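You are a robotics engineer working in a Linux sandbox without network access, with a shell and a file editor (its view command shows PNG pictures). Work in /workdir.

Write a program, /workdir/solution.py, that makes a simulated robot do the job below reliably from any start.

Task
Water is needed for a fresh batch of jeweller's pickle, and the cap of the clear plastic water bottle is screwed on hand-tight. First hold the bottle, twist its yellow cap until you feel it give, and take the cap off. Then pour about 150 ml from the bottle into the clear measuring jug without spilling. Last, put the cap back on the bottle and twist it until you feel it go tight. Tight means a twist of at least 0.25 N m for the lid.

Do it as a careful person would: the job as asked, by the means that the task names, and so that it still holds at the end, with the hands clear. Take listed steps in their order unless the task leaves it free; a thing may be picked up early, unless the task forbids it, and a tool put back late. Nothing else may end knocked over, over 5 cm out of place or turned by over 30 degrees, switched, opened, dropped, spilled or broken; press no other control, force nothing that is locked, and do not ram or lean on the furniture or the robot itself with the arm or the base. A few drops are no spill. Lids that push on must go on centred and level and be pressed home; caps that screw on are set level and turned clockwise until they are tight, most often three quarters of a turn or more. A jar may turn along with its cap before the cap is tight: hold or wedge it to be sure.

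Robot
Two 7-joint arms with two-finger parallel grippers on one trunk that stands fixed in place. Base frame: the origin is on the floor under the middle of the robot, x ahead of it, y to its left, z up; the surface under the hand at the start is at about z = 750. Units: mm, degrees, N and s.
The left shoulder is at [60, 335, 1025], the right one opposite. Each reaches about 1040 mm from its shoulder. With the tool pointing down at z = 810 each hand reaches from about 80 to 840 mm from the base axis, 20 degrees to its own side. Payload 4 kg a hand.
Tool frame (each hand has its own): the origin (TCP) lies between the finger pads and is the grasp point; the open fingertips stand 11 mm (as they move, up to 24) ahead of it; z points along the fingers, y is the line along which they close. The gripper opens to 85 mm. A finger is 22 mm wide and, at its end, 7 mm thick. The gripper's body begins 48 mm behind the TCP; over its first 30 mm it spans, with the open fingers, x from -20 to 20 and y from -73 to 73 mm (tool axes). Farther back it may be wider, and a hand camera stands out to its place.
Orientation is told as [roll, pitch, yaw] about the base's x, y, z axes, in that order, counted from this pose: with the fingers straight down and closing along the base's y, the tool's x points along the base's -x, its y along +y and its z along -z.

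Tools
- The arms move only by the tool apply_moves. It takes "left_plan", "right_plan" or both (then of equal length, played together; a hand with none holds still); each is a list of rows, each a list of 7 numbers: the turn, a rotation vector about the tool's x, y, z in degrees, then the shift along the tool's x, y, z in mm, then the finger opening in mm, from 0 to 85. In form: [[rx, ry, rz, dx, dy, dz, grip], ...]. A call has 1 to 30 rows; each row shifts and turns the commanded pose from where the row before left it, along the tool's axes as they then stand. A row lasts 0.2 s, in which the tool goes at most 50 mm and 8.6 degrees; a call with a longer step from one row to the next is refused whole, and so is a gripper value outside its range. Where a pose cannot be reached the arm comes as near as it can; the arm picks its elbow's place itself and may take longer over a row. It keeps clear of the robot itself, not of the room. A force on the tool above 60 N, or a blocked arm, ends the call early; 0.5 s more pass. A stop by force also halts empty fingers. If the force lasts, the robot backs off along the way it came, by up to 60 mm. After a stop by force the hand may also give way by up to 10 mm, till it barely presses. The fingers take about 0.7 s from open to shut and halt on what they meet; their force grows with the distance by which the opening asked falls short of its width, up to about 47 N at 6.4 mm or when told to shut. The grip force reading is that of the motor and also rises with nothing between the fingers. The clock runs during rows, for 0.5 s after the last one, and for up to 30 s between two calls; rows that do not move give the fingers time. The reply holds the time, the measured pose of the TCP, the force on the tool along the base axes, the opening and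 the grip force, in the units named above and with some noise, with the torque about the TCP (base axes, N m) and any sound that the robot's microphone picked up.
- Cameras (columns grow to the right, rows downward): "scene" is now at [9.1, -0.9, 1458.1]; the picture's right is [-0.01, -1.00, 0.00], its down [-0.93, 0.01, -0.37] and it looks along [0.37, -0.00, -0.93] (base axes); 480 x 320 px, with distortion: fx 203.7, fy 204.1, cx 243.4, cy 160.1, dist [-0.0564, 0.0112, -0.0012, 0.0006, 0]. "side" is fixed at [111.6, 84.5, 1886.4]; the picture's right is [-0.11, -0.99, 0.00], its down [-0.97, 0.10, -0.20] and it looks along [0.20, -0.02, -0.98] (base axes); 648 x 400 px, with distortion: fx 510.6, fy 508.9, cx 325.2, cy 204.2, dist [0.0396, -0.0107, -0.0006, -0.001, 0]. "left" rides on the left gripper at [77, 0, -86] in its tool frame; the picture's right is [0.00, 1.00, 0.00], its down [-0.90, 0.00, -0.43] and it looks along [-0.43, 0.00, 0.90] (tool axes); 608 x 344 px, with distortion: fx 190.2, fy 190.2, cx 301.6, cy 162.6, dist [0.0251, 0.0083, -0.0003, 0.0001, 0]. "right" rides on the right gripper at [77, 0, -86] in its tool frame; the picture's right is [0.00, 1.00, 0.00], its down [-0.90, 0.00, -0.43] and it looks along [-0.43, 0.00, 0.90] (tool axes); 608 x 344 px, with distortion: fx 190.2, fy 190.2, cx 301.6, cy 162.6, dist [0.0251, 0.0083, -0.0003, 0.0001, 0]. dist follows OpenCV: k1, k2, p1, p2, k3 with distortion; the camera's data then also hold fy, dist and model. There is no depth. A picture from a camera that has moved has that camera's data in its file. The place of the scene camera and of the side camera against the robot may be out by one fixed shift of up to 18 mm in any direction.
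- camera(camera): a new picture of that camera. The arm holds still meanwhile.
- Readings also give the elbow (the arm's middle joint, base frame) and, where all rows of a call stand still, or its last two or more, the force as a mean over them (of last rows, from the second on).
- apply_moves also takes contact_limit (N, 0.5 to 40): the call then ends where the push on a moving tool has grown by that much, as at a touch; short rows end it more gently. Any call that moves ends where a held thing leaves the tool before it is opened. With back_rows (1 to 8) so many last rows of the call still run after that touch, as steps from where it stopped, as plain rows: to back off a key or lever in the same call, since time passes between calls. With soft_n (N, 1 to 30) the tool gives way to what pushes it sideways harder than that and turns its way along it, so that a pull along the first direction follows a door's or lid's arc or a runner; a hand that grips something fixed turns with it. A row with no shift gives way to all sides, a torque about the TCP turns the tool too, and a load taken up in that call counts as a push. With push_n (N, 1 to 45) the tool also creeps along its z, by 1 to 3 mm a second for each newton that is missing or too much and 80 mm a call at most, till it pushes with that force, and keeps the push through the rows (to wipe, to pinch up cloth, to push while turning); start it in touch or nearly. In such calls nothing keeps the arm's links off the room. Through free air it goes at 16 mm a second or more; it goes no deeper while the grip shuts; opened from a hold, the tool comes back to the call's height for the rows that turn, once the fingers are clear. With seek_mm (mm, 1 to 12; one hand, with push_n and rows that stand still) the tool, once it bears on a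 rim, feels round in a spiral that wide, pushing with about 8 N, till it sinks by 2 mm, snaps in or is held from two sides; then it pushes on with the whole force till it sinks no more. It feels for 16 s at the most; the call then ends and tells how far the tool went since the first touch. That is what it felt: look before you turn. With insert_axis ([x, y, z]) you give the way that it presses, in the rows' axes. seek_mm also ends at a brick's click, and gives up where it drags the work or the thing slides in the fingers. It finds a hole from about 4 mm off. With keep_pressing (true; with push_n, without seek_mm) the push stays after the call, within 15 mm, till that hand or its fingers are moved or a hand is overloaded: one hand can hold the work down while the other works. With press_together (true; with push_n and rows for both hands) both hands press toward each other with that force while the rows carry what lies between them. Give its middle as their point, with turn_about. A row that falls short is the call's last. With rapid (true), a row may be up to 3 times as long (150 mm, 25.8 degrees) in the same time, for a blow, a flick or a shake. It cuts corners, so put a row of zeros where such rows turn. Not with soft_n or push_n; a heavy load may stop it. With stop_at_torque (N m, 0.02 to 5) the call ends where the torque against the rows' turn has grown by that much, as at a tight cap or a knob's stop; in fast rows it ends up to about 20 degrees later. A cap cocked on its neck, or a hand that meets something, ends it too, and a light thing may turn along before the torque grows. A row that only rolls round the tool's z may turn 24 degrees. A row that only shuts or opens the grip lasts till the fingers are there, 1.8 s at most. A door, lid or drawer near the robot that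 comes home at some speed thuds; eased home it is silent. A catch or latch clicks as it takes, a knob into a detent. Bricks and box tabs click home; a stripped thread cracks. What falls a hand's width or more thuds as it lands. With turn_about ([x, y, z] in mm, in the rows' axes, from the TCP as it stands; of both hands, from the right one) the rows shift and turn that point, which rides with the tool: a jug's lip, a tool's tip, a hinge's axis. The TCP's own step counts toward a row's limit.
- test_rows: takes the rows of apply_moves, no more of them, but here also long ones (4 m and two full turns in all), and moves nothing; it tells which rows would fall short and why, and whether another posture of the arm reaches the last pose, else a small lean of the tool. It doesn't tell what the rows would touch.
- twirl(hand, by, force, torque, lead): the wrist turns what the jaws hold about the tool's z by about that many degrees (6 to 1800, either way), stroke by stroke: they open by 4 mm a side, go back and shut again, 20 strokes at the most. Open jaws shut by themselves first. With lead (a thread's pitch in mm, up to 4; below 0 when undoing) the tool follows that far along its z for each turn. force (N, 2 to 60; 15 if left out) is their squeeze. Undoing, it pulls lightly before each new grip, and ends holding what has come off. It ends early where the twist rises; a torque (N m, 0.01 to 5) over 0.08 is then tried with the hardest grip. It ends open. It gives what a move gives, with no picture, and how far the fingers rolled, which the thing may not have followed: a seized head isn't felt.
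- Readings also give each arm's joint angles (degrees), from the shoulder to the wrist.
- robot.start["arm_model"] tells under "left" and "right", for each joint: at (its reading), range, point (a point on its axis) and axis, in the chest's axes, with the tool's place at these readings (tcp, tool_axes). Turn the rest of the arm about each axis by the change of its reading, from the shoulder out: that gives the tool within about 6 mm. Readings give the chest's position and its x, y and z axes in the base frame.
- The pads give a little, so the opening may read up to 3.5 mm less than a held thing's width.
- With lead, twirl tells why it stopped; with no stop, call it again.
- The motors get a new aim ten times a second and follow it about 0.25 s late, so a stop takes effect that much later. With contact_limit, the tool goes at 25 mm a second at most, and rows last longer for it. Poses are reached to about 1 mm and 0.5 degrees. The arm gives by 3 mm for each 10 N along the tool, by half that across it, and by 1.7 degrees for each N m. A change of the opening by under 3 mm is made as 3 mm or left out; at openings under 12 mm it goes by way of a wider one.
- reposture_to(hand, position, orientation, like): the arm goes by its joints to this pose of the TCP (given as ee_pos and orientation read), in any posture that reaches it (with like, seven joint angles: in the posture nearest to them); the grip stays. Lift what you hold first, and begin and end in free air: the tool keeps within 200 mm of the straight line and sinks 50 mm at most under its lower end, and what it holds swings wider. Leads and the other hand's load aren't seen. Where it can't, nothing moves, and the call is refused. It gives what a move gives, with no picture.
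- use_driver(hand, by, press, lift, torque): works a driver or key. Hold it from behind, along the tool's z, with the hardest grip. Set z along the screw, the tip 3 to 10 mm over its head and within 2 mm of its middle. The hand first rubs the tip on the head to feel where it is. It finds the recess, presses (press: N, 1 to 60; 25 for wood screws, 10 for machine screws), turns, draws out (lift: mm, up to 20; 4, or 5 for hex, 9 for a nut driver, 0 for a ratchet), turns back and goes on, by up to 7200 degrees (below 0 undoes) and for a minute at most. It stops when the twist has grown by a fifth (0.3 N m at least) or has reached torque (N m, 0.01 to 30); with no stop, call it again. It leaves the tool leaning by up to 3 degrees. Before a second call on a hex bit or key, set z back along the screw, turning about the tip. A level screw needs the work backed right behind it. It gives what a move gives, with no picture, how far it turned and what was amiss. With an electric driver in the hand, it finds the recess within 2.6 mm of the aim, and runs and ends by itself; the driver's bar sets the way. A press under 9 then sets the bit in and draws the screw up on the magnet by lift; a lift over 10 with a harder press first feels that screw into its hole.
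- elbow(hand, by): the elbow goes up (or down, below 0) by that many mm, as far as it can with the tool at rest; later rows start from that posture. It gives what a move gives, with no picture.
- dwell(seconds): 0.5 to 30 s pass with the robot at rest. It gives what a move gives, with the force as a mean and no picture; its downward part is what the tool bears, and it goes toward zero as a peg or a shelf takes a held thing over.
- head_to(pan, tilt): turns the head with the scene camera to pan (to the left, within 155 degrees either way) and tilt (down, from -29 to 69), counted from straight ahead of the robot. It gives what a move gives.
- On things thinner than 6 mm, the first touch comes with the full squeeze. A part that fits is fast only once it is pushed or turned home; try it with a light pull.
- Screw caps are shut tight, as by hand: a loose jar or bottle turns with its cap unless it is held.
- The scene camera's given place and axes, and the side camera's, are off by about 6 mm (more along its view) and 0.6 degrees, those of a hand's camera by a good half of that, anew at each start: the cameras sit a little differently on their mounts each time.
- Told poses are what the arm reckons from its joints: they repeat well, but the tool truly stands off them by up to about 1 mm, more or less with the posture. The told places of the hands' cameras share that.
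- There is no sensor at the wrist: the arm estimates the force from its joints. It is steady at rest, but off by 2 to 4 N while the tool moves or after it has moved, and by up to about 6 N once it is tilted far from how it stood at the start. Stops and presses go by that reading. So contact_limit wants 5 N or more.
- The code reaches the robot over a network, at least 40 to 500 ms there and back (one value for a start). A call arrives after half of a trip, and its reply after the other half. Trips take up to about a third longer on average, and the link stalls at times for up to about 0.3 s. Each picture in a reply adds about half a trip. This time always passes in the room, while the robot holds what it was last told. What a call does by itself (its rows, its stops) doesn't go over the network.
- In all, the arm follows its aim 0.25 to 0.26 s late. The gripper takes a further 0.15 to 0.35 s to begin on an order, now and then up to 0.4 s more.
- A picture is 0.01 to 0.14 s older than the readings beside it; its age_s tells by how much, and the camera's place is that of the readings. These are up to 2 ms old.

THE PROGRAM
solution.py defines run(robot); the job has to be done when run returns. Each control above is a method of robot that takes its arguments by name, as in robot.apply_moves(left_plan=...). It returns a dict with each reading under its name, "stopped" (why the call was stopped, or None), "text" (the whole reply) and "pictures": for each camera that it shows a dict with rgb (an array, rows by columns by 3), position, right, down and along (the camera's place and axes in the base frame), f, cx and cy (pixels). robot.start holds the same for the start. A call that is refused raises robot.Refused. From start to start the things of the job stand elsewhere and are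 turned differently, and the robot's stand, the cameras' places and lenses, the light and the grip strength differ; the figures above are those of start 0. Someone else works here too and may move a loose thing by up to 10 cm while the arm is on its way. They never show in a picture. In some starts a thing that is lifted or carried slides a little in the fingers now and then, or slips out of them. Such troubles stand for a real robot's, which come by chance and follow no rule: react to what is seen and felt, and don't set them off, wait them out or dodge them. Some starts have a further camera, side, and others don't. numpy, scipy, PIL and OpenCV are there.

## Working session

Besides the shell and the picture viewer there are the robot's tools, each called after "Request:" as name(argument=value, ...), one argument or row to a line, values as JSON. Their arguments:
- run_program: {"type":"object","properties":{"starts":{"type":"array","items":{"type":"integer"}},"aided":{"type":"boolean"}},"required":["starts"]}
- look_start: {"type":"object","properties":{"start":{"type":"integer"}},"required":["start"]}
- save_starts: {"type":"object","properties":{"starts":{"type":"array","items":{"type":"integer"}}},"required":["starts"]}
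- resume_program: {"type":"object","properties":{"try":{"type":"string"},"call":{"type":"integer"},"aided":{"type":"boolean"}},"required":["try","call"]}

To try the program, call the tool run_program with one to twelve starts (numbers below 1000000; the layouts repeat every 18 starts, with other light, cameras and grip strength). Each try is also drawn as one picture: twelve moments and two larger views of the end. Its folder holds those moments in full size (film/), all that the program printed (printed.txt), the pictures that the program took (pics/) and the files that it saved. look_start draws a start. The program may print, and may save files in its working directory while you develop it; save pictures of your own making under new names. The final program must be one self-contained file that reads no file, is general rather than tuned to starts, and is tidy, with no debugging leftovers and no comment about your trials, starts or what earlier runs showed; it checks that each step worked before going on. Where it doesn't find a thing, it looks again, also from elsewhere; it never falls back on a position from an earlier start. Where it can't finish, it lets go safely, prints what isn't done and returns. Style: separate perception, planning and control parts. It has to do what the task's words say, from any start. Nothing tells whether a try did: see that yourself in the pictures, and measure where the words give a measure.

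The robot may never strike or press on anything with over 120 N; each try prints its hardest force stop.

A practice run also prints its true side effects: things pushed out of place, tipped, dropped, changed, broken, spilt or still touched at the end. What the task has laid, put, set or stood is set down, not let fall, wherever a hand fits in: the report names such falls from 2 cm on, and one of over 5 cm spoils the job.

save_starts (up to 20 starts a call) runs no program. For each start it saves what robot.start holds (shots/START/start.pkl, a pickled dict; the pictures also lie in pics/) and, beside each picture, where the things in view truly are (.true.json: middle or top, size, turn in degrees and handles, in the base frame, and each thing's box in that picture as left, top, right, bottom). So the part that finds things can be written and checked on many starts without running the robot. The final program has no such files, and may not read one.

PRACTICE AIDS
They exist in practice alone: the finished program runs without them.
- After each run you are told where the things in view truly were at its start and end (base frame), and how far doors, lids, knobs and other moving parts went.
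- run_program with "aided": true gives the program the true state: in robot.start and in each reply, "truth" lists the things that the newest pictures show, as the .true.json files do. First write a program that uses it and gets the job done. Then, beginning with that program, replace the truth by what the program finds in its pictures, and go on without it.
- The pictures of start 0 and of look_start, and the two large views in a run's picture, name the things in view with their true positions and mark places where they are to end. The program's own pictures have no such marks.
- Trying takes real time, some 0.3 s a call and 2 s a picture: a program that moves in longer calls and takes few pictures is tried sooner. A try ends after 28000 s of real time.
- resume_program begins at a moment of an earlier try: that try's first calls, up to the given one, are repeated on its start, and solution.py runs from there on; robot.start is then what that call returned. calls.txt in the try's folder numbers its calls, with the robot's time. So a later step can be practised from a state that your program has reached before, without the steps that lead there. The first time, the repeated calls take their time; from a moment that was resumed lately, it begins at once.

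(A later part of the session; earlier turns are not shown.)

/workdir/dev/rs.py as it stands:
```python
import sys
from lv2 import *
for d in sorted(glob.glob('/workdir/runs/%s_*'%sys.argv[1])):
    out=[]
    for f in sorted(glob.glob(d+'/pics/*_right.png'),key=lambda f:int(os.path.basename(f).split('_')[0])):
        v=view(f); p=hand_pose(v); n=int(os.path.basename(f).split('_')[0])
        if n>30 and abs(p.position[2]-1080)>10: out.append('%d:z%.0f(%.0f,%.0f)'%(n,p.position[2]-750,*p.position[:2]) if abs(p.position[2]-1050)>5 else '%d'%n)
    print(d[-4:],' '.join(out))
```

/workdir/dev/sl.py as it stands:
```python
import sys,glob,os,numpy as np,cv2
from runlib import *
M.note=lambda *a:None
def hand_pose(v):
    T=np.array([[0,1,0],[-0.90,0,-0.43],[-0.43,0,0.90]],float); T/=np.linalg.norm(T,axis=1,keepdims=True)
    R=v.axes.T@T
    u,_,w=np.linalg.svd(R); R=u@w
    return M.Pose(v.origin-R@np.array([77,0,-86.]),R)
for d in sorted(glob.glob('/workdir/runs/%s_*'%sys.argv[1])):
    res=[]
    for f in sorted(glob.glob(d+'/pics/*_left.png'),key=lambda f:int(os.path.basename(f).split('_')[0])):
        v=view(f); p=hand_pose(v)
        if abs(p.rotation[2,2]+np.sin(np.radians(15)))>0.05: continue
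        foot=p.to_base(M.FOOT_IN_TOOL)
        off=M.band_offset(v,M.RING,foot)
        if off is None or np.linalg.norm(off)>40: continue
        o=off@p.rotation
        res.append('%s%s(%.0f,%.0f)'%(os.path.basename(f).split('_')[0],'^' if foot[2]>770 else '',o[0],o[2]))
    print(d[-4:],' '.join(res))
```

Request:
run_program(
  starts=[1064,1065,1066,1067,1068,1070,1072,1074,1076,1077,1078,1079],
  aided=false,
)

```text
start 1064: the program ran to its end; ended at 315 s after 134 calls; force stops 0; side effects: none; picture: runs/040_start1064/film.png
truly, at the start (base frame, mm): water bottle middle [286.0, -17.0, 856.0], turned 169.0 degrees; measuring jug middle [307.0, -328.0, 822.0], turned 169.0 degrees; lid middle [286.0, -17.0, 960.0], turned 169.0 degrees; bench lamp middle [610.0, -526.0, 985.0], turned 90.0 degrees; brush pot middle [510.0, -430.0, 792.0], turned 90.0 degrees; lilac case lid middle [522.0, 104.0, 822.0], turned to -0.0 degrees (shut 0.0, open 105.0); lamp button middle [564.0, -566.0, 776.0], slid to -0.0 (shut 0.0, open 3.0); flux brush middle [484.0, -289.0, 753.0], turned 94.0 degrees; flux dish middle [570.0, -300.0, 760.0], turned 90.0 degrees; steel heat shield middle [539.0, -45.0, 785.0], turned 90.0 degrees; lilac case middle [521.0, 104.0, 784.0], turned 90.0 degrees; butane can middle [480.0, 322.0, 833.0], turned 90.0 degrees
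truly, at the end (base frame, mm): water bottle middle [286.0, -19.0, 856.0], turned 167.0 degrees; measuring jug middle [307.0, -328.0, 822.0], turned 169.0 degrees; lid middle [286.0, -19.0, 960.0], turned -46.0 degrees; bench lamp middle [610.0, -526.0, 985.0], turned 90.0 degrees; brush pot middle [510.0, -430.0, 792.0], turned 90.0 degrees; lilac case lid middle [522.0, 104.0, 822.0], turned to -0.0 degrees (shut 0.0, open 105.0); lamp button middle [564.0, -566.0, 776.0], slid to -0.0 (shut 0.0, open 3.0); lilac case middle [521.0, 104.0, 784.0], turned 90.0 degrees; butane can middle [480.0, 322.0, 833.0], turned 90.0 degrees; steel heat shield middle [539.0, -45.0, 785.0], turned 90.0 degrees; flux brush middle [484.0, -289.0, 753.0], turned 94.0 degrees
truly, parts that move: lilac case lid turns from 0 (shut) to 105 (open) degrees: -0 at the start, -0 to -0 on the way, -0 at the end; lamp button slides from 0 (shut) to 3 (open) mm: -0 at the start, -0 to -0 on the way, -0 at the end; third hand swivel turns from -80 (shut) to 80 (open) degrees: 0 at the start, 0 to 0 on the way, 0 at the end; third hand arm turns from -25 (shut) to 50 (open) degrees: 0 at the start, 0 to 0 on the way, 0 at the end; torch igniter button slides from 0 (shut) to 5 (open) mm: -0 at the start, -0 to -0 on the way, -0 at the end; torch gas knob turns from 0 (shut) to 120 (open) degrees: 0 at the start, 0 to 0 on the way, 0 at the end; third hand jaw turns from 0 (shut) to 10 (open) degrees: -0 at the start, -0 to -0 on the way, -0 at the end
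Poured about 146 ml.
The cap went tight after 275 degrees.

start 1065: the program ran to its end; ended at 343 s after 134 calls; force stops 0; side effects: none; picture: runs/040_start1065/film.png
truly, at the start (base frame, mm): water bottle middle [274.0, 76.0, 856.0], turned -170.0 degrees; measuring jug middle [306.0, -196.0, 822.0], turned -98.0 degrees; lid middle [274.0, 76.0, 960.0], turned -170.0 degrees
truly, at the end (base frame, mm): water bottle middle [275.0, 75.0, 856.0], turned -177.0 degrees; measuring jug middle [306.0, -196.0, 822.0], turned -98.0 degrees; lid middle [275.0, 75.0, 960.0], turned -65.0 degrees; brush pot middle [560.0, -380.0, 792.0], turned 90.0 degrees; bench lamp middle [660.0, -476.0, 985.0], turned 90.0 degrees; lilac case lid middle [572.0, 154.0, 822.0], turned to -0.0 degrees (shut 0.0, open 105.0); flux brush middle [534.0, -239.0, 753.0], turned 94.0 degrees; butane can middle [530.0, 353.0, 833.0], turned 90.0 degrees
truly, parts that move: lilac case lid turns from 0 (shut) to 105 (open) degrees: -0 at the start, -0 to -0 on the way, -0 at the end; third hand swivel turns from -80 (shut) to 80 (open) degrees: 0 at the start, 0 to 0 on the way, 0 at the end; third hand arm turns from -25 (shut) to 50 (open) degrees: 0 at the start, 0 to 0 on the way, 0 at the end; third hand jaw turns from 0 (shut) to 10 (open) degrees: -0 at the start, -0 to -0 on the way, -0 at the end; lamp button slides from 0 (shut) to 3 (open) mm: -0 at the start, -0 to -0 on the way, -0 at the end
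Poured about 158 ml.
The cap went tight after 277 degrees.

start 1066: the program ran to its end; ended at 320 s after 136 calls; force stops 0; side effects: none; picture: runs/040_start1066/film.png
truly, at the start (base frame, mm): water bottle middle [215.0, 186.0, 856.0], turned -17.0 degrees; measuring jug middle [248.0, -27.0, 822.0], turned 99.0 degrees; lid middle [215.0, 186.0, 960.0], turned -17.0 degrees; butane can middle [413.0, 450.0, 833.0], turned 90.0 degrees; lilac case lid middle [522.0, 153.0, 822.0], turned to -0.0 degrees (shut 0.0, open 105.0); torch igniter button middle [665.0, 325.0, 897.0], slid to -0.0 (shut 0.0, open 5.0); ring cone middle [433.0, 550.0, 789.0], turned 90.0 degrees; torch gas knob middle [665.0, 350.0, 875.0], turned to 0.0 degrees (shut 0.0, open 120.0); steel heat shield middle [539.0, 5.0, 785.0], turned 90.0 degrees; lilac case middle [522.0, 153.0, 784.0], turned 90.0 degrees; vice jaw middle [574.0, 690.0, 803.0], slid to 0.0 (shut 0.0, open 38.0); third hand swivel middle [640.0, -21.0, 818.0], turned to 0.0 degrees (shut -80.0, open 80.0); butane blowtorch middle [665.0, 309.0, 821.0], turned 90.0 degrees; third hand arm middle [660.0, -51.0, 818.0], turned to 0.0 degrees (shut -25.0, open 50.0); quench bowl middle [555.0, -125.0, 773.0], turned 90.0 degrees; silver ingot middle [690.0, 480.0, 760.0], turned 170.0 degrees
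truly, at the end (base frame, mm): water bottle middle [216.0, 185.0, 856.0], turned -20.0 degrees; measuring jug middle [248.0, -27.0, 822.0], turned 99.0 degrees; lid middle [216.0, 185.0, 960.0], turned 103.0 degrees; butane can middle [413.0, 450.0, 833.0], turned 90.0 degrees; flux brush middle [484.0, -239.0, 753.0], turned 94.0 degrees; brush pot middle [510.0, -380.0, 792.0], turned 90.0 degrees; quench bowl middle [555.0, -125.0, 773.0], turned 90.0 degrees; flux dish middle [570.0, -250.0, 760.0], turned 90.0 degrees; lilac case lid middle [522.0, 153.0, 822.0], turned to -0.0 degrees (shut 0.0, open 105.0)
truly, parts that move: lilac case lid turns from 0 (shut) to 105 (open) degrees: -0 at the start, -0 to -0 on the way, -0 at the end; torch igniter button slides from 0 (shut) to 5 (open) mm: -0 at the start, -0 to -0 on the way, -0 at the end; torch gas knob turns from 0 (shut) to 120 (open) degrees: 0 at the start, 0 to 0 on the way, 0 at the end; vice jaw slides from 0 (shut) to 38 (open) mm: 0 at the start, 0 to 0 on the way, 0 at the end; third hand swivel turns from -80 (shut) to 80 (open) degrees: 0 at the start, 0 to 0 on the way, 0 at the end; third hand arm turns from -25 (shut) to 50 (open) degrees: 0 at the start, 0 to 0 on the way, 0 at the end; vice crank turns from 0 (shut) to 3420 (open) degrees: 0 at the start, 0 to 0 on the way, 0 at the end; third hand jaw turns from 0 (shut) to 10 (open) degrees: -0 at the start, -0 to -0 on the way, -0 at the end
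Poured about 147 ml.
The cap went tight after 277 degrees.

start 1067: the program ran to its end; ended at 447 s after 185 calls; force stops 0; side effects: none; picture: runs/040_start1067/film.png
truly, at the start (base frame, mm): water bottle middle [294.0, 76.0, 856.0], turned -20.0 degrees; measuring jug middle [247.0, -288.0, 822.0], turned 177.0 degrees; lid middle [294.0, 76.0, 960.0], turned -20.0 degrees; butane can middle [480.0, 220.0, 833.0], turned 90.0 degrees; lilac case lid middle [522.0, 54.0, 822.0], turned to -0.0 degrees (shut 0.0, open 105.0); steel heat shield middle [539.0, -95.0, 785.0], turned 90.0 degrees; torch igniter button middle [665.0, 225.0, 897.0], slid to -0.0 (shut 0.0, open 5.0)
truly, at the end (base frame, mm): water bottle middle [295.0, 80.0, 856.0], turned -27.0 degrees; measuring jug middle [247.0, -288.0, 822.0], turned 177.0 degrees; lid middle [295.0, 80.0, 960.0], turned 38.0 degrees; butane can middle [480.0, 220.0, 833.0], turned 90.0 degrees; brush pot middle [510.0, -480.0, 792.0], turned 90.0 degrees; bench lamp middle [610.0, -576.0, 985.0], turned 90.0 degrees; lilac case lid middle [522.0, 54.0, 822.0], turned to -0.0 degrees (shut 0.0, open 105.0); flux brush middle [485.0, -339.0, 753.0], turned 94.0 degrees; torch igniter button middle [665.0, 225.0, 897.0], slid to -0.0 (shut 0.0, open 5.0); ring cone middle [500.0, 320.0, 789.0], turned 90.0 degrees; lilac case middle [521.0, 54.0, 784.0], turned 90.0 degrees; torch gas knob middle [665.0, 250.0, 875.0], turned to 0.0 degrees (shut 0.0, open 120.0); lamp button middle [564.0, -616.0, 776.0], slid to -0.0 (shut 0.0, open 3.0)
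truly, parts that move: lilac case lid turns from 0 (shut) to 105 (open) degrees: -0 at the start, -0 to -0 on the way, -0 at the end; torch igniter button slides from 0 (shut) to 5 (open) mm: -0 at the start, -0 to -0 on the way, -0 at the end; lamp button slides from 0 (shut) to 3 (open) mm: -0 at the start, -0 to -0 on the way, -0 at the end; torch gas knob turns from 0 (shut) to 120 (open) degrees: 0 at the start, 0 to 0 on the way, 0 at the end; third hand swivel turns from -80 (shut) to 80 (open) degrees: 0 at the start, 0 to 0 on the way, 0 at the end; third hand arm turns from -25 (shut) to 50 (open) degrees: 0 at the start, 0 to 0 on the way, 0 at the end; third hand jaw turns from 0 (shut) to 10 (open) degrees: -0 at the start, -0 to -0 on the way, -0 at the end
Poured about 157 ml.
The cap went tight after 363 degrees.

start 1068: the program ran to its end; ended at 452 s after 208 calls; force stops 0; side effects: none; picture: runs/040_start1068/film.png
truly, at the start (base frame, mm): water bottle middle [263.0, 261.0, 856.0], turned -102.0 degrees; measuring jug middle [342.0, -135.0, 822.0], turned 71.0 degrees; lid middle [263.0, 261.0, 960.0], turned -102.0 degrees; lilac case lid middle [522.0, 103.0, 822.0], turned to -0.0 degrees (shut 0.0, open 105.0); butane can middle [405.0, 400.0, 833.0], turned 90.0 degrees; steel heat shield middle [539.0, -45.0, 785.0], turned 90.0 degrees; lilac case middle [522.0, 103.0, 784.0], turned 90.0 degrees; third hand swivel middle [640.0, -71.0, 818.0], turned to 0.0 degrees (shut -80.0, open 80.0); ring cone middle [425.0, 500.0, 789.0], turned 90.0 degrees; torch igniter button middle [665.0, 275.0, 897.0], slid to -0.0 (shut 0.0, open 5.0); torch gas knob middle [665.0, 300.0, 875.0], turned to 0.0 degrees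 (shut 0.0, open 120.0); third hand arm middle [660.0, -101.0, 818.0], turned to 0.0 degrees (shut -25.0, open 50.0); quench bowl middle [555.0, -175.0, 773.0], turned 90.0 degrees; third hand jaw middle [670.0, -139.0, 826.0], turned to -0.0 degrees (shut 0.0, open 10.0)
truly, at the end (base frame, mm): water bottle middle [262.0, 237.0, 856.0], turned -108.0 degrees; measuring jug middle [342.0, -135.0, 822.0], turned 71.0 degrees; lid middle [262.0, 237.0, 960.0], turned -29.0 degrees; butane can middle [405.0, 400.0, 833.0], turned 90.0 degrees; brush pot middle [510.0, -430.0, 792.0], turned 90.0 degrees; flux brush middle [484.0, -289.0, 753.0], turned 94.0 degrees; flux dish middle [570.0, -300.0, 760.0], turned 90.0 degrees; bench lamp middle [610.0, -526.0, 985.0], turned 90.0 degrees; quench bowl middle [555.0, -175.0, 773.0], turned 90.0 degrees; ring cone middle [425.0, 500.0, 789.0], turned 90.0 degrees; lamp button middle [564.0, -566.0, 776.0], slid to -0.0 (shut 0.0, open 3.0)
truly, parts that move: lilac case lid turns from 0 (shut) to 105 (open) degrees: -0 at the start, -0 to -0 on the way, -0 at the end; third hand swivel turns from -80 (shut) to 80 (open) degrees: 0 at the start, 0 to 0 on the way, 0 at the end; torch igniter button slides from 0 (shut) to 5 (open) mm: -0 at the start, -0 to -0 on the way, -0 at the end; torch gas knob turns from 0 (shut) to 120 (open) degrees: 0 at the start, 0 to 0 on the way, 0 at the end; third hand arm turns from -25 (shut) to 50 (open) degrees: 0 at the start, 0 to 0 on the way, 0 at the end; third hand jaw turns from 0 (shut) to 10 (open) degrees: -0 at the start, -0 to -0 on the way, -0 at the end; lamp button slides from 0 (shut) to 3 (open) mm: -0 at the start, -0 to -0 on the way, -0 at the end
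Poured about 150 ml.
The cap went tight after 276 degrees.

start 1070: the program ran to its end; ended at 365 s after 153 calls; force stops 0; side effects: none; picture: runs/040_start1070/film.png
truly, at the start (base frame, mm): water bottle middle [265.0, 263.0, 856.0], turned 60.0 degrees; measuring jug middle [366.0, -328.0, 822.0], turned -94.0 degrees; lid middle [265.0, 263.0, 960.0], turned 60.0 degrees; lilac case lid middle [522.0, 53.0, 822.0], turned to -0.0 degrees (shut 0.0, open 105.0); butane can middle [480.0, 407.0, 833.0], turned 90.0 degrees; lilac case middle [522.0, 53.0, 784.0], turned 90.0 degrees; steel heat shield middle [539.0, -95.0, 785.0], turned 90.0 degrees; torch igniter button middle [665.0, 225.0, 897.0], slid to -0.0 (shut 0.0, open 5.0); third hand swivel middle [640.0, -121.0, 818.0], turned to 0.0 degrees (shut -80.0, open 80.0); torch gas knob middle [665.0, 250.0, 875.0], turned to 0.0 degrees (shut 0.0, open 120.0); ring cone middle [500.0, 507.0, 789.0], turned 90.0 degrees; third hand arm middle [660.0, -151.0, 818.0], turned to 0.0 degrees (shut -25.0, open 50.0)
truly, at the end (base frame, mm): water bottle middle [263.0, 251.0, 856.0], turned 57.0 degrees; measuring jug middle [366.0, -328.0, 822.0], turned -93.0 degrees; lid middle [263.0, 251.0, 960.0], turned 176.0 degrees; brush pot middle [510.0, -480.0, 792.0], turned 90.0 degrees; bench lamp middle [610.0, -576.0, 985.0], turned 90.0 degrees; butane can middle [480.0, 407.0, 833.0], turned 90.0 degrees; lamp button middle [564.0, -616.0, 776.0], slid to -0.0 (shut 0.0, open 3.0); flux brush middle [484.0, -339.0, 753.0], turned 94.0 degrees; flux dish middle [570.0, -350.0, 760.0], turned 90.0 degrees
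truly, parts that move: lilac case lid turns from 0 (shut) to 105 (open) degrees: -0 at the start, -0 to -0 on the way, -0 at the end; torch igniter button slides from 0 (shut) to 5 (open) mm: -0 at the start, -0 to -0 on the way, -0 at the end; third hand swivel turns from -80 (shut) to 80 (open) degrees: 0 at the start, 0 to 0 on the way, 0 at the end; torch gas knob turns from 0 (shut) to 120 (open) degrees: 0 at the start, 0 to 0 on the way, 0 at the end; third hand arm turns from -25 (shut) to 50 (open) degrees: 0 at the start, 0 to 0 on the way, 0 at the end; third hand jaw turns from 0 (shut) to 10 (open) degrees: -0 at the start, -0 to -0 on the way, -0 at the end; lamp button slides from 0 (shut) to 3 (open) mm: -0 at the start, -0 to -0 on the way, -0 at the end; vice jaw slides from 0 (shut) to 38 (open) mm: 0 at the start, 0 to 0 on the way, 0 at the end
Poured about 150 ml.
The cap went tight after 277 degrees.

start 1072: the program ran to its end; ended at 355 s after 132 calls; force stops 0; side effects: none; picture: runs/040_start1072/film.png
truly, at the start (base frame, mm): water bottle middle [281.0, 185.0, 856.0], turned -121.0 degrees; measuring jug middle [288.0, -413.0, 822.0], turned -18.0 degrees; lid middle [281.0, 185.0, 960.0], turned -121.0 degrees; butane can middle [545.0, 350.0, 833.0], turned 90.0 degrees; torch igniter button middle [665.0, 225.0, 897.0], slid to -0.0 (shut 0.0, open 5.0); lilac case lid middle [522.0, 53.0, 822.0], turned to -0.0 degrees (shut 0.0, open 105.0); torch gas knob middle [665.0, 250.0, 875.0], turned to 0.0 degrees (shut 0.0, open 120.0); steel heat shield middle [539.0, -95.0, 785.0], turned 90.0 degrees
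truly, at the end (base frame, mm): water bottle middle [280.0, 183.0, 856.0], turned -121.0 degrees; measuring jug middle [288.0, -413.0, 822.0], turned -18.0 degrees; lid middle [280.0, 183.0, 960.0], turned -6.0 degrees; bench lamp middle [610.0, -576.0, 985.0], turned 90.0 degrees; brush pot middle [510.0, -480.0, 792.0], turned 90.0 degrees; butane can middle [545.0, 350.0, 833.0], turned 90.0 degrees; lamp button middle [564.0, -616.0, 776.0], slid to -0.0 (shut 0.0, open 3.0); torch igniter button middle [665.0, 225.0, 897.0], slid to -0.0 (shut 0.0, open 5.0)
truly, parts that move: torch igniter button slides from 0 (shut) to 5 (open) mm: -0 at the start, -0 to -0 on the way, -0 at the end; lilac case lid turns from 0 (shut) to 105 (open) degrees: -0 at the start, -0 to -0 on the way, -0 at the end; torch gas knob turns from 0 (shut) to 120 (open) degrees: 0 at the start, 0 to 0 on the way, 0 at the end; lamp button slides from 0 (shut) to 3 (open) mm: -0 at the start, -0 to -0 on the way, -0 at the end; third hand swivel turns from -80 (shut) to 80 (open) degrees: 0 at the start, 0 to 0 on the way, 0 at the end; third hand arm turns from -25 (shut) to 50 (open) degrees: 0 at the start, 0 to 0 on the way, 0 at the end; third hand jaw turns from 0 (shut) to 10 (open) degrees: -0 at the start, -0 to -0 on the way, -0 at the end
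Poured about 154 ml.
The cap went tight after 270 degrees.

start 1074: the program ran to its end; ended at 368 s after 134 calls; force stops 0; side effects: none; picture: runs/040_start1074/film.png
truly, at the start (base frame, mm): water bottle middle [266.0, 90.0, 856.0], turned -2.0 degrees; measuring jug middle [345.0, -267.0, 822.0], turned 79.0 degrees; lid middle [266.0, 90.0, 960.0], turned -2.0 degrees; lilac case lid middle [522.0, 103.0, 822.0], turned to -0.0 degrees (shut 0.0, open 105.0); torch igniter button middle [665.0, 275.0, 897.0], slid to -0.0 (shut 0.0, open 5.0); steel heat shield middle [539.0, -45.0, 785.0], turned 90.0 degrees; quench bowl middle [555.0, -175.0, 773.0], turned 90.0 degrees; third hand swivel middle [640.0, -71.0, 818.0], turned to 0.0 degrees (shut -80.0, open 80.0); third hand jaw middle [670.0, -139.0, 826.0], turned to -0.0 degrees (shut 0.0, open 10.0); torch gas knob middle [665.0, 300.0, 875.0], turned to 0.0 degrees (shut 0.0, open 120.0); third hand arm middle [660.0, -101.0, 818.0], turned to 0.0 degrees (shut -25.0, open 50.0); flux brush middle [484.0, -289.0, 753.0], turned 94.0 degrees; lilac case middle [522.0, 103.0, 784.0], turned 90.0 degrees; butane can middle [563.0, 400.0, 833.0], turned 90.0 degrees; flux dish middle [570.0, -300.0, 760.0], turned 90.0 degrees; butane blowtorch middle [665.0, 259.0, 821.0], turned 90.0 degrees
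truly, at the end (base frame, mm): water bottle middle [265.0, 89.0, 856.0], turned -3.0 degrees; measuring jug middle [345.0, -267.0, 822.0], turned 79.0 degrees; lid middle [265.0, 89.0, 960.0], turned 154.0 degrees; brush pot middle [510.0, -430.0, 792.0], turned 90.0 degrees; bench lamp middle [610.0, -526.0, 985.0], turned 90.0 degrees; lamp button middle [564.0, -566.0, 776.0], slid to -0.0 (shut 0.0, open 3.0); lilac case lid middle [522.0, 103.0, 822.0], turned to -0.0 degrees (shut 0.0, open 105.0); flux brush middle [484.0, -289.0, 753.0], turned 94.0 degrees; flux dish middle [570.0, -300.0, 760.0], turned 90.0 degrees; lilac case middle [522.0, 103.0, 784.0], turned 90.0 degrees
truly, parts that move: lilac case lid turns from 0 (shut) to 105 (open) degrees: -0 at the start, -0 to -0 on the way, -0 at the end; torch igniter button slides from 0 (shut) to 5 (open) mm: -0 at the start, -0 to -0 on the way, -0 at the end; third hand swivel turns from -80 (shut) to 80 (open) degrees: 0 at the start, 0 to 0 on the way, 0 at the end; third hand jaw turns from 0 (shut) to 10 (open) degrees: -0 at the start, -0 to -0 on the way, -0 at the end; torch gas knob turns from 0 (shut) to 120 (open) degrees: 0 at the start, 0 to 0 on the way, 0 at the end; third hand arm turns from -25 (shut) to 50 (open) degrees: 0 at the start, 0 to 0 on the way, 0 at the end; lamp button slides from 0 (shut) to 3 (open) mm: -0 at the start, -0 to -0 on the way, -0 at the end
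Poured about 148 ml.
The cap went tight after 277 degrees.

start 1076: the program ran to its end; ended at 425 s after 164 calls; force stops 0; side effects: none; picture: runs/040_start1076/film.png
truly, at the start (base frame, mm): water bottle middle [421.0, 310.0, 856.0], turned 97.0 degrees; measuring jug middle [362.0, -18.0, 822.0], turned 41.0 degrees; lid middle [421.0, 310.0, 960.0], turned 97.0 degrees; lilac case lid middle [572.0, 53.0, 822.0], turned to -0.0 degrees (shut 0.0, open 105.0); butane can middle [530.0, 388.0, 833.0], turned 90.0 degrees; lilac case middle [572.0, 53.0, 784.0], turned 90.0 degrees; torch igniter button middle [715.0, 225.0, 897.0], slid to -0.0 (shut 0.0, open 5.0); steel heat shield middle [589.0, -95.0, 785.0], turned 90.0 degrees; torch gas knob middle [715.0, 250.0, 875.0], turned to 0.0 degrees (shut 0.0, open 120.0); ring cone middle [550.0, 488.0, 789.0], turned 90.0 degrees; third hand swivel middle [690.0, -121.0, 818.0], turned to 0.0 degrees (shut -80.0, open 80.0); butane blowtorch middle [715.0, 209.0, 821.0], turned 90.0 degrees
truly, at the end (base frame, mm): water bottle middle [421.0, 310.0, 856.0], turned 95.0 degrees; measuring jug middle [362.0, -18.0, 822.0], turned 41.0 degrees; lid middle [421.0, 310.0, 960.0], turned -155.0 degrees; butane can middle [530.0, 388.0, 833.0], turned 90.0 degrees; torch igniter button middle [715.0, 225.0, 897.0], slid to -0.0 (shut 0.0, open 5.0); torch gas knob middle [715.0, 250.0, 875.0], turned to 0.0 degrees (shut 0.0, open 120.0); ring cone middle [550.0, 488.0, 789.0], turned 90.0 degrees; lilac case lid middle [572.0, 53.0, 822.0], turned to -0.0 degrees (shut 0.0, open 105.0); butane blowtorch middle [715.0, 209.0, 821.0], turned 90.0 degrees; flux brush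 middle [534.0, -339.0, 753.0], turned 94.0 degrees; steel heat shield middle [589.0, -95.0, 785.0], turned 90.0 degrees; lilac case middle [572.0, 53.0, 784.0], turned 90.0 degrees; quench bowl middle [605.0, -225.0, 773.0], turned 90.0 degrees; vice jaw middle [624.0, 590.0, 803.0], slid to 0.0 (shut 0.0, open 38.0); wide silver ring middle [740.0, 330.0, 760.0], turned 90.0 degrees; silver ingot middle [740.0, 380.0, 760.0], turned 170.0 degrees
truly, parts that move: lilac case lid turns from 0 (shut) to 105 (open) degrees: -0 at the start, -0 to -0 on the way, -0 at the end; torch igniter button slides from 0 (shut) to 5 (open) mm: -0 at the start, -0 to -0 on the way, -0 at the end; torch gas knob turns from 0 (shut) to 120 (open) degrees: 0 at the start, 0 to 0 on the way, 0 at the end; third hand swivel turns from -80 (shut) to 80 (open) degrees: 0 at the start, 0 to 0 on the way, 0 at the end; vice jaw slides from 0 (shut) to 38 (open) mm: 0 at the start, 0 to 0 on the way, 0 at the end; third hand arm turns from -25 (shut) to 50 (open) degrees: 0 at the start, 0 to 0 on the way, 0 at the end; third hand jaw turns from 0 (shut) to 10 (open) degrees: -0 at the start, -0 to -0 on the way, -0 at the end
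Poured about 153 ml.
The cap went tight after 276 degrees.

start 1077: the program ran to its end; ended at 391 s after 169 calls; force stops 0; side effects: none; picture: runs/040_start1077/film.png
truly, at the start (base frame, mm): water bottle middle [212.0, 148.0, 856.0], turned -155.0 degrees; measuring jug middle [271.0, -121.0, 822.0], turned -70.0 degrees; lid middle [212.0, 148.0, 960.0], turned -155.0 degrees; lilac case lid middle [522.0, 103.0, 822.0], turned to -0.0 degrees (shut 0.0, open 105.0); steel heat shield middle [539.0, -45.0, 785.0], turned 90.0 degrees; lilac case middle [522.0, 103.0, 784.0], turned 90.0 degrees; third hand swivel middle [640.0, -71.0, 818.0], turned to 0.0 degrees (shut -80.0, open 80.0); butane can middle [430.0, 400.0, 833.0], turned 90.0 degrees; third hand arm middle [660.0, -101.0, 818.0], turned to 0.0 degrees (shut -25.0, open 50.0); quench bowl middle [555.0, -175.0, 773.0], turned 90.0 degrees; third hand jaw middle [670.0, -139.0, 826.0], turned to -0.0 degrees (shut 0.0, open 10.0); third hand stand middle [640.0, -72.0, 781.0], turned 90.0 degrees; torch igniter button middle [665.0, 275.0, 897.0], slid to -0.0 (shut 0.0, open 5.0)
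truly, at the end (base frame, mm): water bottle middle [209.0, 142.0, 856.0], turned -158.0 degrees; measuring jug middle [271.0, -121.0, 822.0], turned -69.0 degrees; lid middle [209.0, 142.0, 960.0], turned -34.0 degrees; flux brush middle [484.0, -289.0, 753.0], turned 94.0 degrees; butane can middle [430.0, 400.0, 833.0], turned 90.0 degrees; brush pot middle [510.0, -430.0, 792.0], turned 90.0 degrees; quench bowl middle [555.0, -175.0, 773.0], turned 90.0 degrees; flux dish middle [570.0, -300.0, 760.0], turned 90.0 degrees; lilac case lid middle [522.0, 103.0, 822.0], turned to -0.0 degrees (shut 0.0, open 105.0)
truly, parts that move: lilac case lid turns from 0 (shut) to 105 (open) degrees: -0 at the start, -0 to -0 on the way, -0 at the end; third hand swivel turns from -80 (shut) to 80 (open) degrees: 0 at the start, 0 to 0 on the way, 0 at the end; third hand arm turns from -25 (shut) to 50 (open) degrees: 0 at the start, 0 to 0 on the way, 0 at the end; third hand jaw turns from 0 (shut) to 10 (open) degrees: -0 at the start, -0 to -0 on the way, -0 at the end; torch igniter button slides from 0 (shut) to 5 (open) mm: -0 at the start, -0 to -0 on the way, -0 at the end; torch gas knob turns from 0 (shut) to 120 (open) degrees: 0 at the start, 0 to 0 on the way, 0 at the end
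Poured about 161 ml.
The cap went tight after 277 degrees.

start 1078: the program ran to its end; ended at 494 s after 226 calls; force stops 0; side effects: none; picture: runs/040_start1078/film.png
truly, at the start (base frame, mm): water bottle middle [396.0, 290.0, 856.0], turned -86.0 degrees; measuring jug middle [505.0, -262.0, 822.0], turned -179.0 degrees; lid middle [396.0, 290.0, 960.0], turned -86.0 degrees; butane can middle [583.0, 350.0, 833.0], turned 90.0 degrees; ring cone middle [603.0, 450.0, 789.0], turned 90.0 degrees
truly, at the end (base frame, mm): water bottle middle [396.0, 289.0, 856.0], turned -78.0 degrees; measuring jug middle [505.0, -262.0, 822.0], turned -179.0 degrees; lid middle [396.0, 289.0, 960.0], turned 60.0 degrees; butane can middle [583.0, 350.0, 833.0], turned 90.0 degrees; ring cone middle [603.0, 450.0, 789.0], turned 90.0 degrees; brush pot middle [660.0, -480.0, 792.0], turned 90.0 degrees; flux brush middle [634.0, -339.0, 753.0], turned 94.0 degrees; bench lamp middle [760.0, -576.0, 985.0], turned 90.0 degrees; lilac case lid middle [672.0, 53.0, 822.0], turned to -0.0 degrees (shut 0.0, open 105.0)
truly, parts that move: third hand jaw turns from 0 (shut) to 10 (open) degrees: -0 at the start, -0 to -0 on the way, -0 at the end; third hand swivel turns from -80 (shut) to 80 (open) degrees: 0 at the start, 0 to 0 on the way, 0 at the end; third hand arm turns from -25 (shut) to 50 (open) degrees: 0 at the start, 0 to 0 on the way, 0 at the end; lilac case lid turns from 0 (shut) to 105 (open) degrees: -0 at the start, -0 to -0 on the way, -0 at the end; torch igniter button slides from 0 (shut) to 5 (open) mm: -0 at the start, -0 to -0 on the way, -0 at the end; torch gas knob turns from 0 (shut) to 120 (open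) degrees: 0 at the start, 0 to 0 on the way, 0 at the end
Poured about 153 ml.
The cap went tight after 276 degrees.

start 1079: the program ran to its end; ended at 416 s after 166 calls; force stops 0; side effects: none; picture: runs/040_start1079/film.png
truly, at the start (base frame, mm): water bottle middle [392.0, 223.0, 856.0], turned -104.0 degrees; measuring jug middle [376.0, -318.0, 822.0], turned -94.0 degrees; lid middle [392.0, 223.0, 960.0], turned -104.0 degrees; steel heat shield middle [539.0, -45.0, 785.0], turned 90.0 degrees; lilac case lid middle [522.0, 104.0, 822.0], turned to -0.0 degrees (shut 0.0, open 105.0); third hand swivel middle [640.0, -71.0, 818.0], turned to 0.0 degrees (shut -80.0, open 80.0); quench bowl middle [555.0, -175.0, 773.0], turned 90.0 degrees; lilac case middle [521.0, 104.0, 784.0], turned 90.0 degrees; third hand arm middle [660.0, -101.0, 818.0], turned to 0.0 degrees (shut -25.0, open 50.0)
truly, at the end (base frame, mm): water bottle middle [393.0, 223.0, 856.0], turned -108.0 degrees; measuring jug middle [376.0, -318.0, 822.0], turned -94.0 degrees; lid middle [393.0, 223.0, 960.0], turned 0.0 degrees; butane can middle [404.0, 400.0, 833.0], turned 90.0 degrees; lilac case lid middle [522.0, 104.0, 822.0], turned to -0.0 degrees (shut 0.0, open 105.0); bench lamp middle [610.0, -526.0, 985.0], turned 90.0 degrees; brush pot middle [510.0, -430.0, 792.0], turned 90.0 degrees; lilac case middle [521.0, 104.0, 784.0], turned 90.0 degrees; butane blowtorch middle [665.0, 260.0, 821.0], turned 90.0 degrees; lamp button middle [564.0, -566.0, 776.0], slid to -0.0 (shut 0.0, open 3.0); steel heat shield middle [539.0, -45.0, 785.0], turned 90.0 degrees; ring cone middle [424.0, 500.0, 789.0], turned 90.0 degrees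; flux brush middle [484.0, -289.0, 753.0], turned 94.0 degrees; flux dish middle [570.0, -300.0, 760.0], turned 90.0 degrees; bench lamp plug middle [550.0, -868.0, 900.0], turned -180.0 degrees
truly, parts that move: lilac case lid turns from 0 (shut) to 105 (open) degrees: -0 at the start, -0 to -0 on the way, -0 at the end; third hand swivel turns from -80 (shut) to 80 (open) degrees: 0 at the start, 0 to 0 on the way, 0 at the end; third hand arm turns from -25 (shut) to 50 (open) degrees: 0 at the start, 0 to 0 on the way, 0 at the end; third hand jaw turns from 0 (shut) to 10 (open) degrees: -0 at the start, -0 to -0 on the way, -0 at the end; lamp button slides from 0 (shut) to 3 (open) mm: -0 at the start, -0 to -0 on the way, -0 at the end; torch igniter button slides from 0 (shut) to 5 (open) mm: -0 at the start, -0 to -0 on the way, -0 at the end; torch gas knob turns from 0 (shut) to 120 (open) degrees: 0 at the start, 0 to 0 on the way, 0 at the end
Poured about 156 ml.
The cap went tight after 277 degrees.
```

```bash
cd /workdir/dev; python3 lev.py 040 2>&1 | cut -c1-200; python3 sl.py 040 2>&1 | cut -c1-200; python3 rs.py 040 2>&1 | cut -c1-220
```

```text
1064 22:308(0.04) 68:288(0.05) 74:^290(0.05) 78:^290(0.05) 91:^197(0.06) 104:^144(0.05) 110:144(0.06)
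1065 70:315(0.06) 76:^315(0.06) 80:^315(0.06) 93:^209(0.07) 107:^157(0.06) 113:158(0.06)
1066 73:359(0.06) 79:^359(0.05) 82:^358(0.06) 96:^267(0.06) 109:^212(0.06) 115:215(0.07)
1067 70:307(0.05) 76:^307(0.06) 80:^311(0.06) 93:^228(0.05) 99:239(0.05) 104:215(0.06) 109:198(0.06) 111:198(0.06) 117:^198(0.06) 121:^213(0.06) 133:^167(0.05) 139:92(0.05) 143:165(0.06) 148:148(0.06)
1068 89:363(0.06) 95:^365(0.05) 99:^378(0.06) 105:377(0.06) 109:370(0.07) 115:363(0.06) 120:^362(0.05) 123:^375(0.06) 136:^271(0.06) 142:274(0.05) 146:269(0.06) 152:257(0.06) 154:259(0.06) 159:^267(0.
1070 90:324(0.04) 96:^322(0.04) 101:^325(0.03) 114:^222(0.04) 127:^174(0.03) 134:170(0.04)
1072 24:375(0.06) 70:362(0.06) 76:^362(0.05) 81:^362(0.05) 94:^247(0.04) 107:^208(0.04) 114:209(0.05)
1074 71:366(0.06) 77:^365(0.06) 81:^366(0.06) 94:^253(0.07) 108:^218(0.06) 114:216(0.06)
1076 87:295(0.06) 92:^295(0.06) 96:^294(0.06) 109:^181(0.06) 122:^143(0.06) 128:146(0.06)
1077 69:369(0.05) 75:^370(0.05) 79:^369(0.05) 92:^277(0.05) 98:283(0.04) 103:270(0.06) 108:259(0.06) 110:260(0.06) 116:^260(0.06) 119:^271(0.05) 131:^223(0.05) 137:223(0.05) 141:222(0.05) 147:208(0.05
1078 86:267(0.06) 92:^266(0.06) 97:^267(0.06) 110:^170(0.05) 117:175(0.06) 121:177(0.06) 127:163(0.06) 129:161(0.06) 134:^163(0.06) 139:^223(0.04) 146:222(0.04) 150:177(0.06) 156:163(0.06) 160:^158(0.
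1079 44:375(0.05) 89:358(0.06) 94:^356(0.06) 99:^356(0.06) 112:^239(0.07) 125:^201(0.07) 132:205(0.07)
1064 022(-1,27) 068(2,-1) 074^(2,-1) 078^(2,-1) 091^(2,-1) 104^(2,-1) 110(2,-1)
1065 024(-6,31) 070(-3,1) 076^(-3,2) 080^(-3,2) 093^(-3,2) 107^(-3,2) 113(-3,2)
1066 027(-4,31) 073(-0,2) 079^(-0,3) 082^(-1,2) 096^(-0,4) 109^(-0,3) 115(-0,3)
1067 024(-6,35) 070(-2,6) 076^(-2,7) 080^(-3,5) 093^(-10,1) 099(-15,1) 104(-1,7) 109(-2,8) 111(-2,8) 117^(-2,8) 121^(-9,6) 133^(-9,6) 139(-6,15) 143(-5,-7) 148(-2,9) 151(-2,8)
1068 046(-5,34) 089(-2,4) 095^(-13,8) 099^(-20,5) 105(-20,5) 109(-1,6) 115(-2,4) 120^(-2,5) 123^(-9,1) 136^(-8,2) 142(-8,1) 146(-1,4) 152(-3,4) 154(-3,4) 159^(-9,1) 163^(-9,0) 175^(-14,-7) 181(-14,-7)
1070 046(-3,31) 090(1,1) 096^(1,2) 101^(1,2) 114^(1,2) 127^(1,2) 134(1,2)
1072 024(-4,27) 070(-1,-2) 076^(-1,-2) 081^(-1,-2) 094^(-0,-0) 107^(-1,-1) 114(-1,-2)
1074 024(-3,31) 071(1,2) 077^(2,3) 081^(1,2) 094^(1,1) 108^(1,1) 114(1,1)
1076 043(-3,33) 087(1,5) 092^(1,6) 096^(1,6) 109^(1,7) 122^(1,7) 128(1,6)
1077 024(-2,35) 069(2,8) 075^(2,8) 079^(2,7) 092^(-4,3) 098(-8,2) 103(3,7) 108(2,7) 110(2,7) 116^(2,7) 119^(-5,5) 131^(-6,5) 137(-5,5) 141(2,5) 147(2,8) 149(2,8)
1078 043(-6,34) 086(-3,6) 092^(-3,6) 097^(-3,6) 110^(-4,3) 117(-5,1) 121(-4,1) 127(-3,7) 129(-3,7) 134^(-5,7) 139^(-17,-5) 146(-17,-5) 150(-1,6) 156(-2,8) 160^(-2,8) 165^(-10,4) 176^(-15,2) 183(-14,2)
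1079 044(0,26) 089(4,-3) 094^(4,-1) 099^(4,-1) 112^(4,-1) 125^(4,-1) 132(4,-3)
1064 32 55:z230(287,-19) 113 115 118 120 127:z23(397,-148) 131:z246(287,-19)
1065 31 34 58:z231(274,74) 115 118 120 123 130:z23(415,-5) 133:z246(275,72)
1066 34 37 60:z230(216,183) 117 120 122 125 132:z23(358,116) 135:z247(215,182)
1067 34 57:z231(293,74) 153 155 158 160 167:z23(354,-75) 173 175 178 180 187:z23(353,-75) 190:z246(294,79)
1068 52 55 77:z231(263,251) 195 197 200 202 209:z23(354,121) 212:z247(262,239)
1070 53 56 78:z230(265,252) 136 139 141 144 151:z23(355,123) 154:z246(264,251)
1072 31 34 58:z230(280,184) 117 119 122 124 131:z24(361,43) 135:z246(281,184)
1074 31 34 58:z230(266,90) 116 119 121 124 131:z23(366,-59) 134:z247(265,88)
1076 50 53 75:z231(360,209) 131 133 136 138 145:z23(272,100) 149:z246(361,208)
1077 33 56:z231(213,149) 151 154 156 159 166:z23(353,68) 169:z246(209,142)
1078 49 52 74:z231(385,189) 197 199 202 204 211:z24(505,70) 214:z246(386,184)
1079 51 54 77:z231(362,190) 135 137 140 142 149:z23(362,30) 153:z247(361,188)
```

View /workdir/runs/040_start1067/film.png

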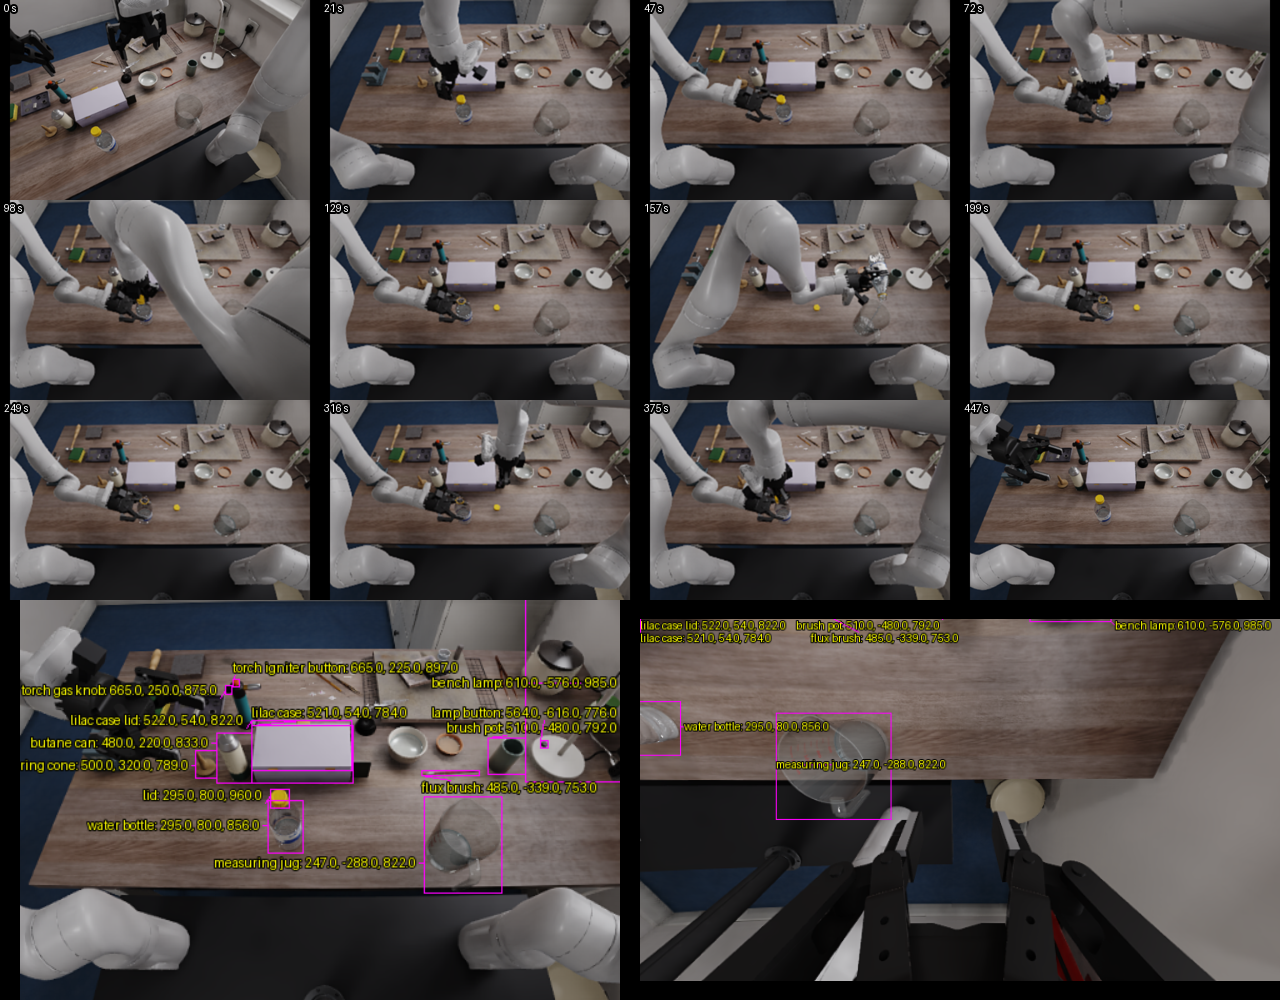

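```bash
cd /workdir/dev; python3 lev.py 040 2>&1 | grep -E "^(1067|1068|1077|1078)" | cut -c1-420; sed -n 140,186p ../runs/040_start1067/calls.txt | awk '{printf "%s:%s:%s  ",$1,$2,$4}'; echo; cat lev.py | tail -15
```

```text
1067 70:307(0.05) 76:^307(0.06) 80:^311(0.06) 93:^228(0.05) 99:239(0.05) 104:215(0.06) 109:198(0.06) 111:198(0.06) 117:^198(0.06) 121:^213(0.06) 133:^167(0.05) 139:92(0.05) 143:165(0.06) 148:148(0.06) 151:150(0.06)
1068 89:363(0.06) 95:^365(0.05) 99:^378(0.06) 105:377(0.06) 109:370(0.07) 115:363(0.06) 120:^362(0.05) 123:^375(0.06) 136:^271(0.06) 142:274(0.05) 146:269(0.06) 152:257(0.06) 154:259(0.06) 159:^267(0.06) 163:^271(0.06) 175:^256(0.04) 181:256(0.04) 185:225(0.06) 190:211(0.05) 193:212(0.05)
1077 69:369(0.05) 75:^370(0.05) 79:^369(0.05) 92:^277(0.05) 98:283(0.04) 103:270(0.06) 108:259(0.06) 110:260(0.06) 116:^260(0.06) 119:^271(0.05) 131:^223(0.05) 137:223(0.05) 141:222(0.05) 147:208(0.05) 149:208(0.05)
1078 86:267(0.06) 92:^266(0.06) 97:^267(0.06) 110:^170(0.05) 117:175(0.06) 121:177(0.06) 127:163(0.06) 129:161(0.06) 134:^163(0.06) 139:^223(0.04) 146:222(0.04) 150:177(0.06) 156:163(0.06) 160:^158(0.06) 165:^182(0.05) 176:^157(0.05) 183:154(0.05) 187:136(0.06) 193:113(0.06) 195:115(0.06)
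140:320.3:reposture_to  141:320.5:camera  142:328.1:reposture_to  143:328.3:camera  144:335.9:reposture_to  145:336.0:camera  146:343.5:reposture_to  147:343.7:camera  148:351.3:reposture_to  149:355.3:apply_moves  150:360.4:apply_moves  151:361.7:apply_moves  152:363.0:apply_moves  153:363.1:camera  154:367.9:apply_moves  155:371.4:apply_moves  156:371.6:camera  157:372.7:apply_moves  158:375.3:apply_moves  159:376.7:apply_moves  160:383.4:apply_moves  161:384.7:apply_moves  162:386.6:apply_moves  163:387.9:apply_moves  164:389.1:apply_moves  165:396.6:apply_moves  166:398.6:apply_moves  167:400.8:apply_moves  168:402.4:apply_moves  169:403.6:apply_moves  170:411.4:apply_moves  171:413.7:apply_moves  172:415.7:apply_moves  173:417.6:apply_moves  174:418.7:apply_moves  175:426.7:apply_moves  176:427.9:apply_moves  177:430.0:apply_moves  178:431.8:apply_moves  179:433.1:apply_moves  180:434.4:apply_moves  181:435.9:apply_moves  182:437.4:apply_moves  183:441.1:reposture_to  184:442.5:apply_moves  185:446.8:apply_moves  
        res.append((int(os.path.basename(f).split('_')[0]),f,v,foot+off,lv,c,foot[2]-750))
    print(d[-4:],' '.join('%d:%s%.0f(%.2f)'%(r[0],'^' if r[6]>20 else '',M.volume_below(r[4]),r[5]) for r in res))
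    good=[r for r in res if r[5]>0.025]
    firsts=[r for r in good if r[6]>20][:1]
    for r in firsts+good[-1:]:
        n,f,v,foot,lv,c,_=r
        box=(190,20,420,300); sc=1.35
        im=show(v.rgb,sc,'%s:%d %.0f ml'%(d[-4:],n,M.volume_below(lv)),box)
        away=foot-v.origin
        arc=M.heading(np.degrees(np.arctan2(away[1],away[0]))+np.arange(-120,121,20.))
        rad=np.interp(lv,M.INSIDE_HEIGHTS,M.INSIDE_RADII)
        for q in v.project(foot+lv*M.UP+rad*arc):
            cv2.circle(im,(int((q[0]+.5-box[0])*sc),int((q[1]+.5-box[1])*sc)),1,(255,0,0),-1)
        ims.append(im)
tile(ims[:12],6,'/workdir/dev/m0.png'); tile(ims[12:],6,'/workdir/dev/m1.png')
```

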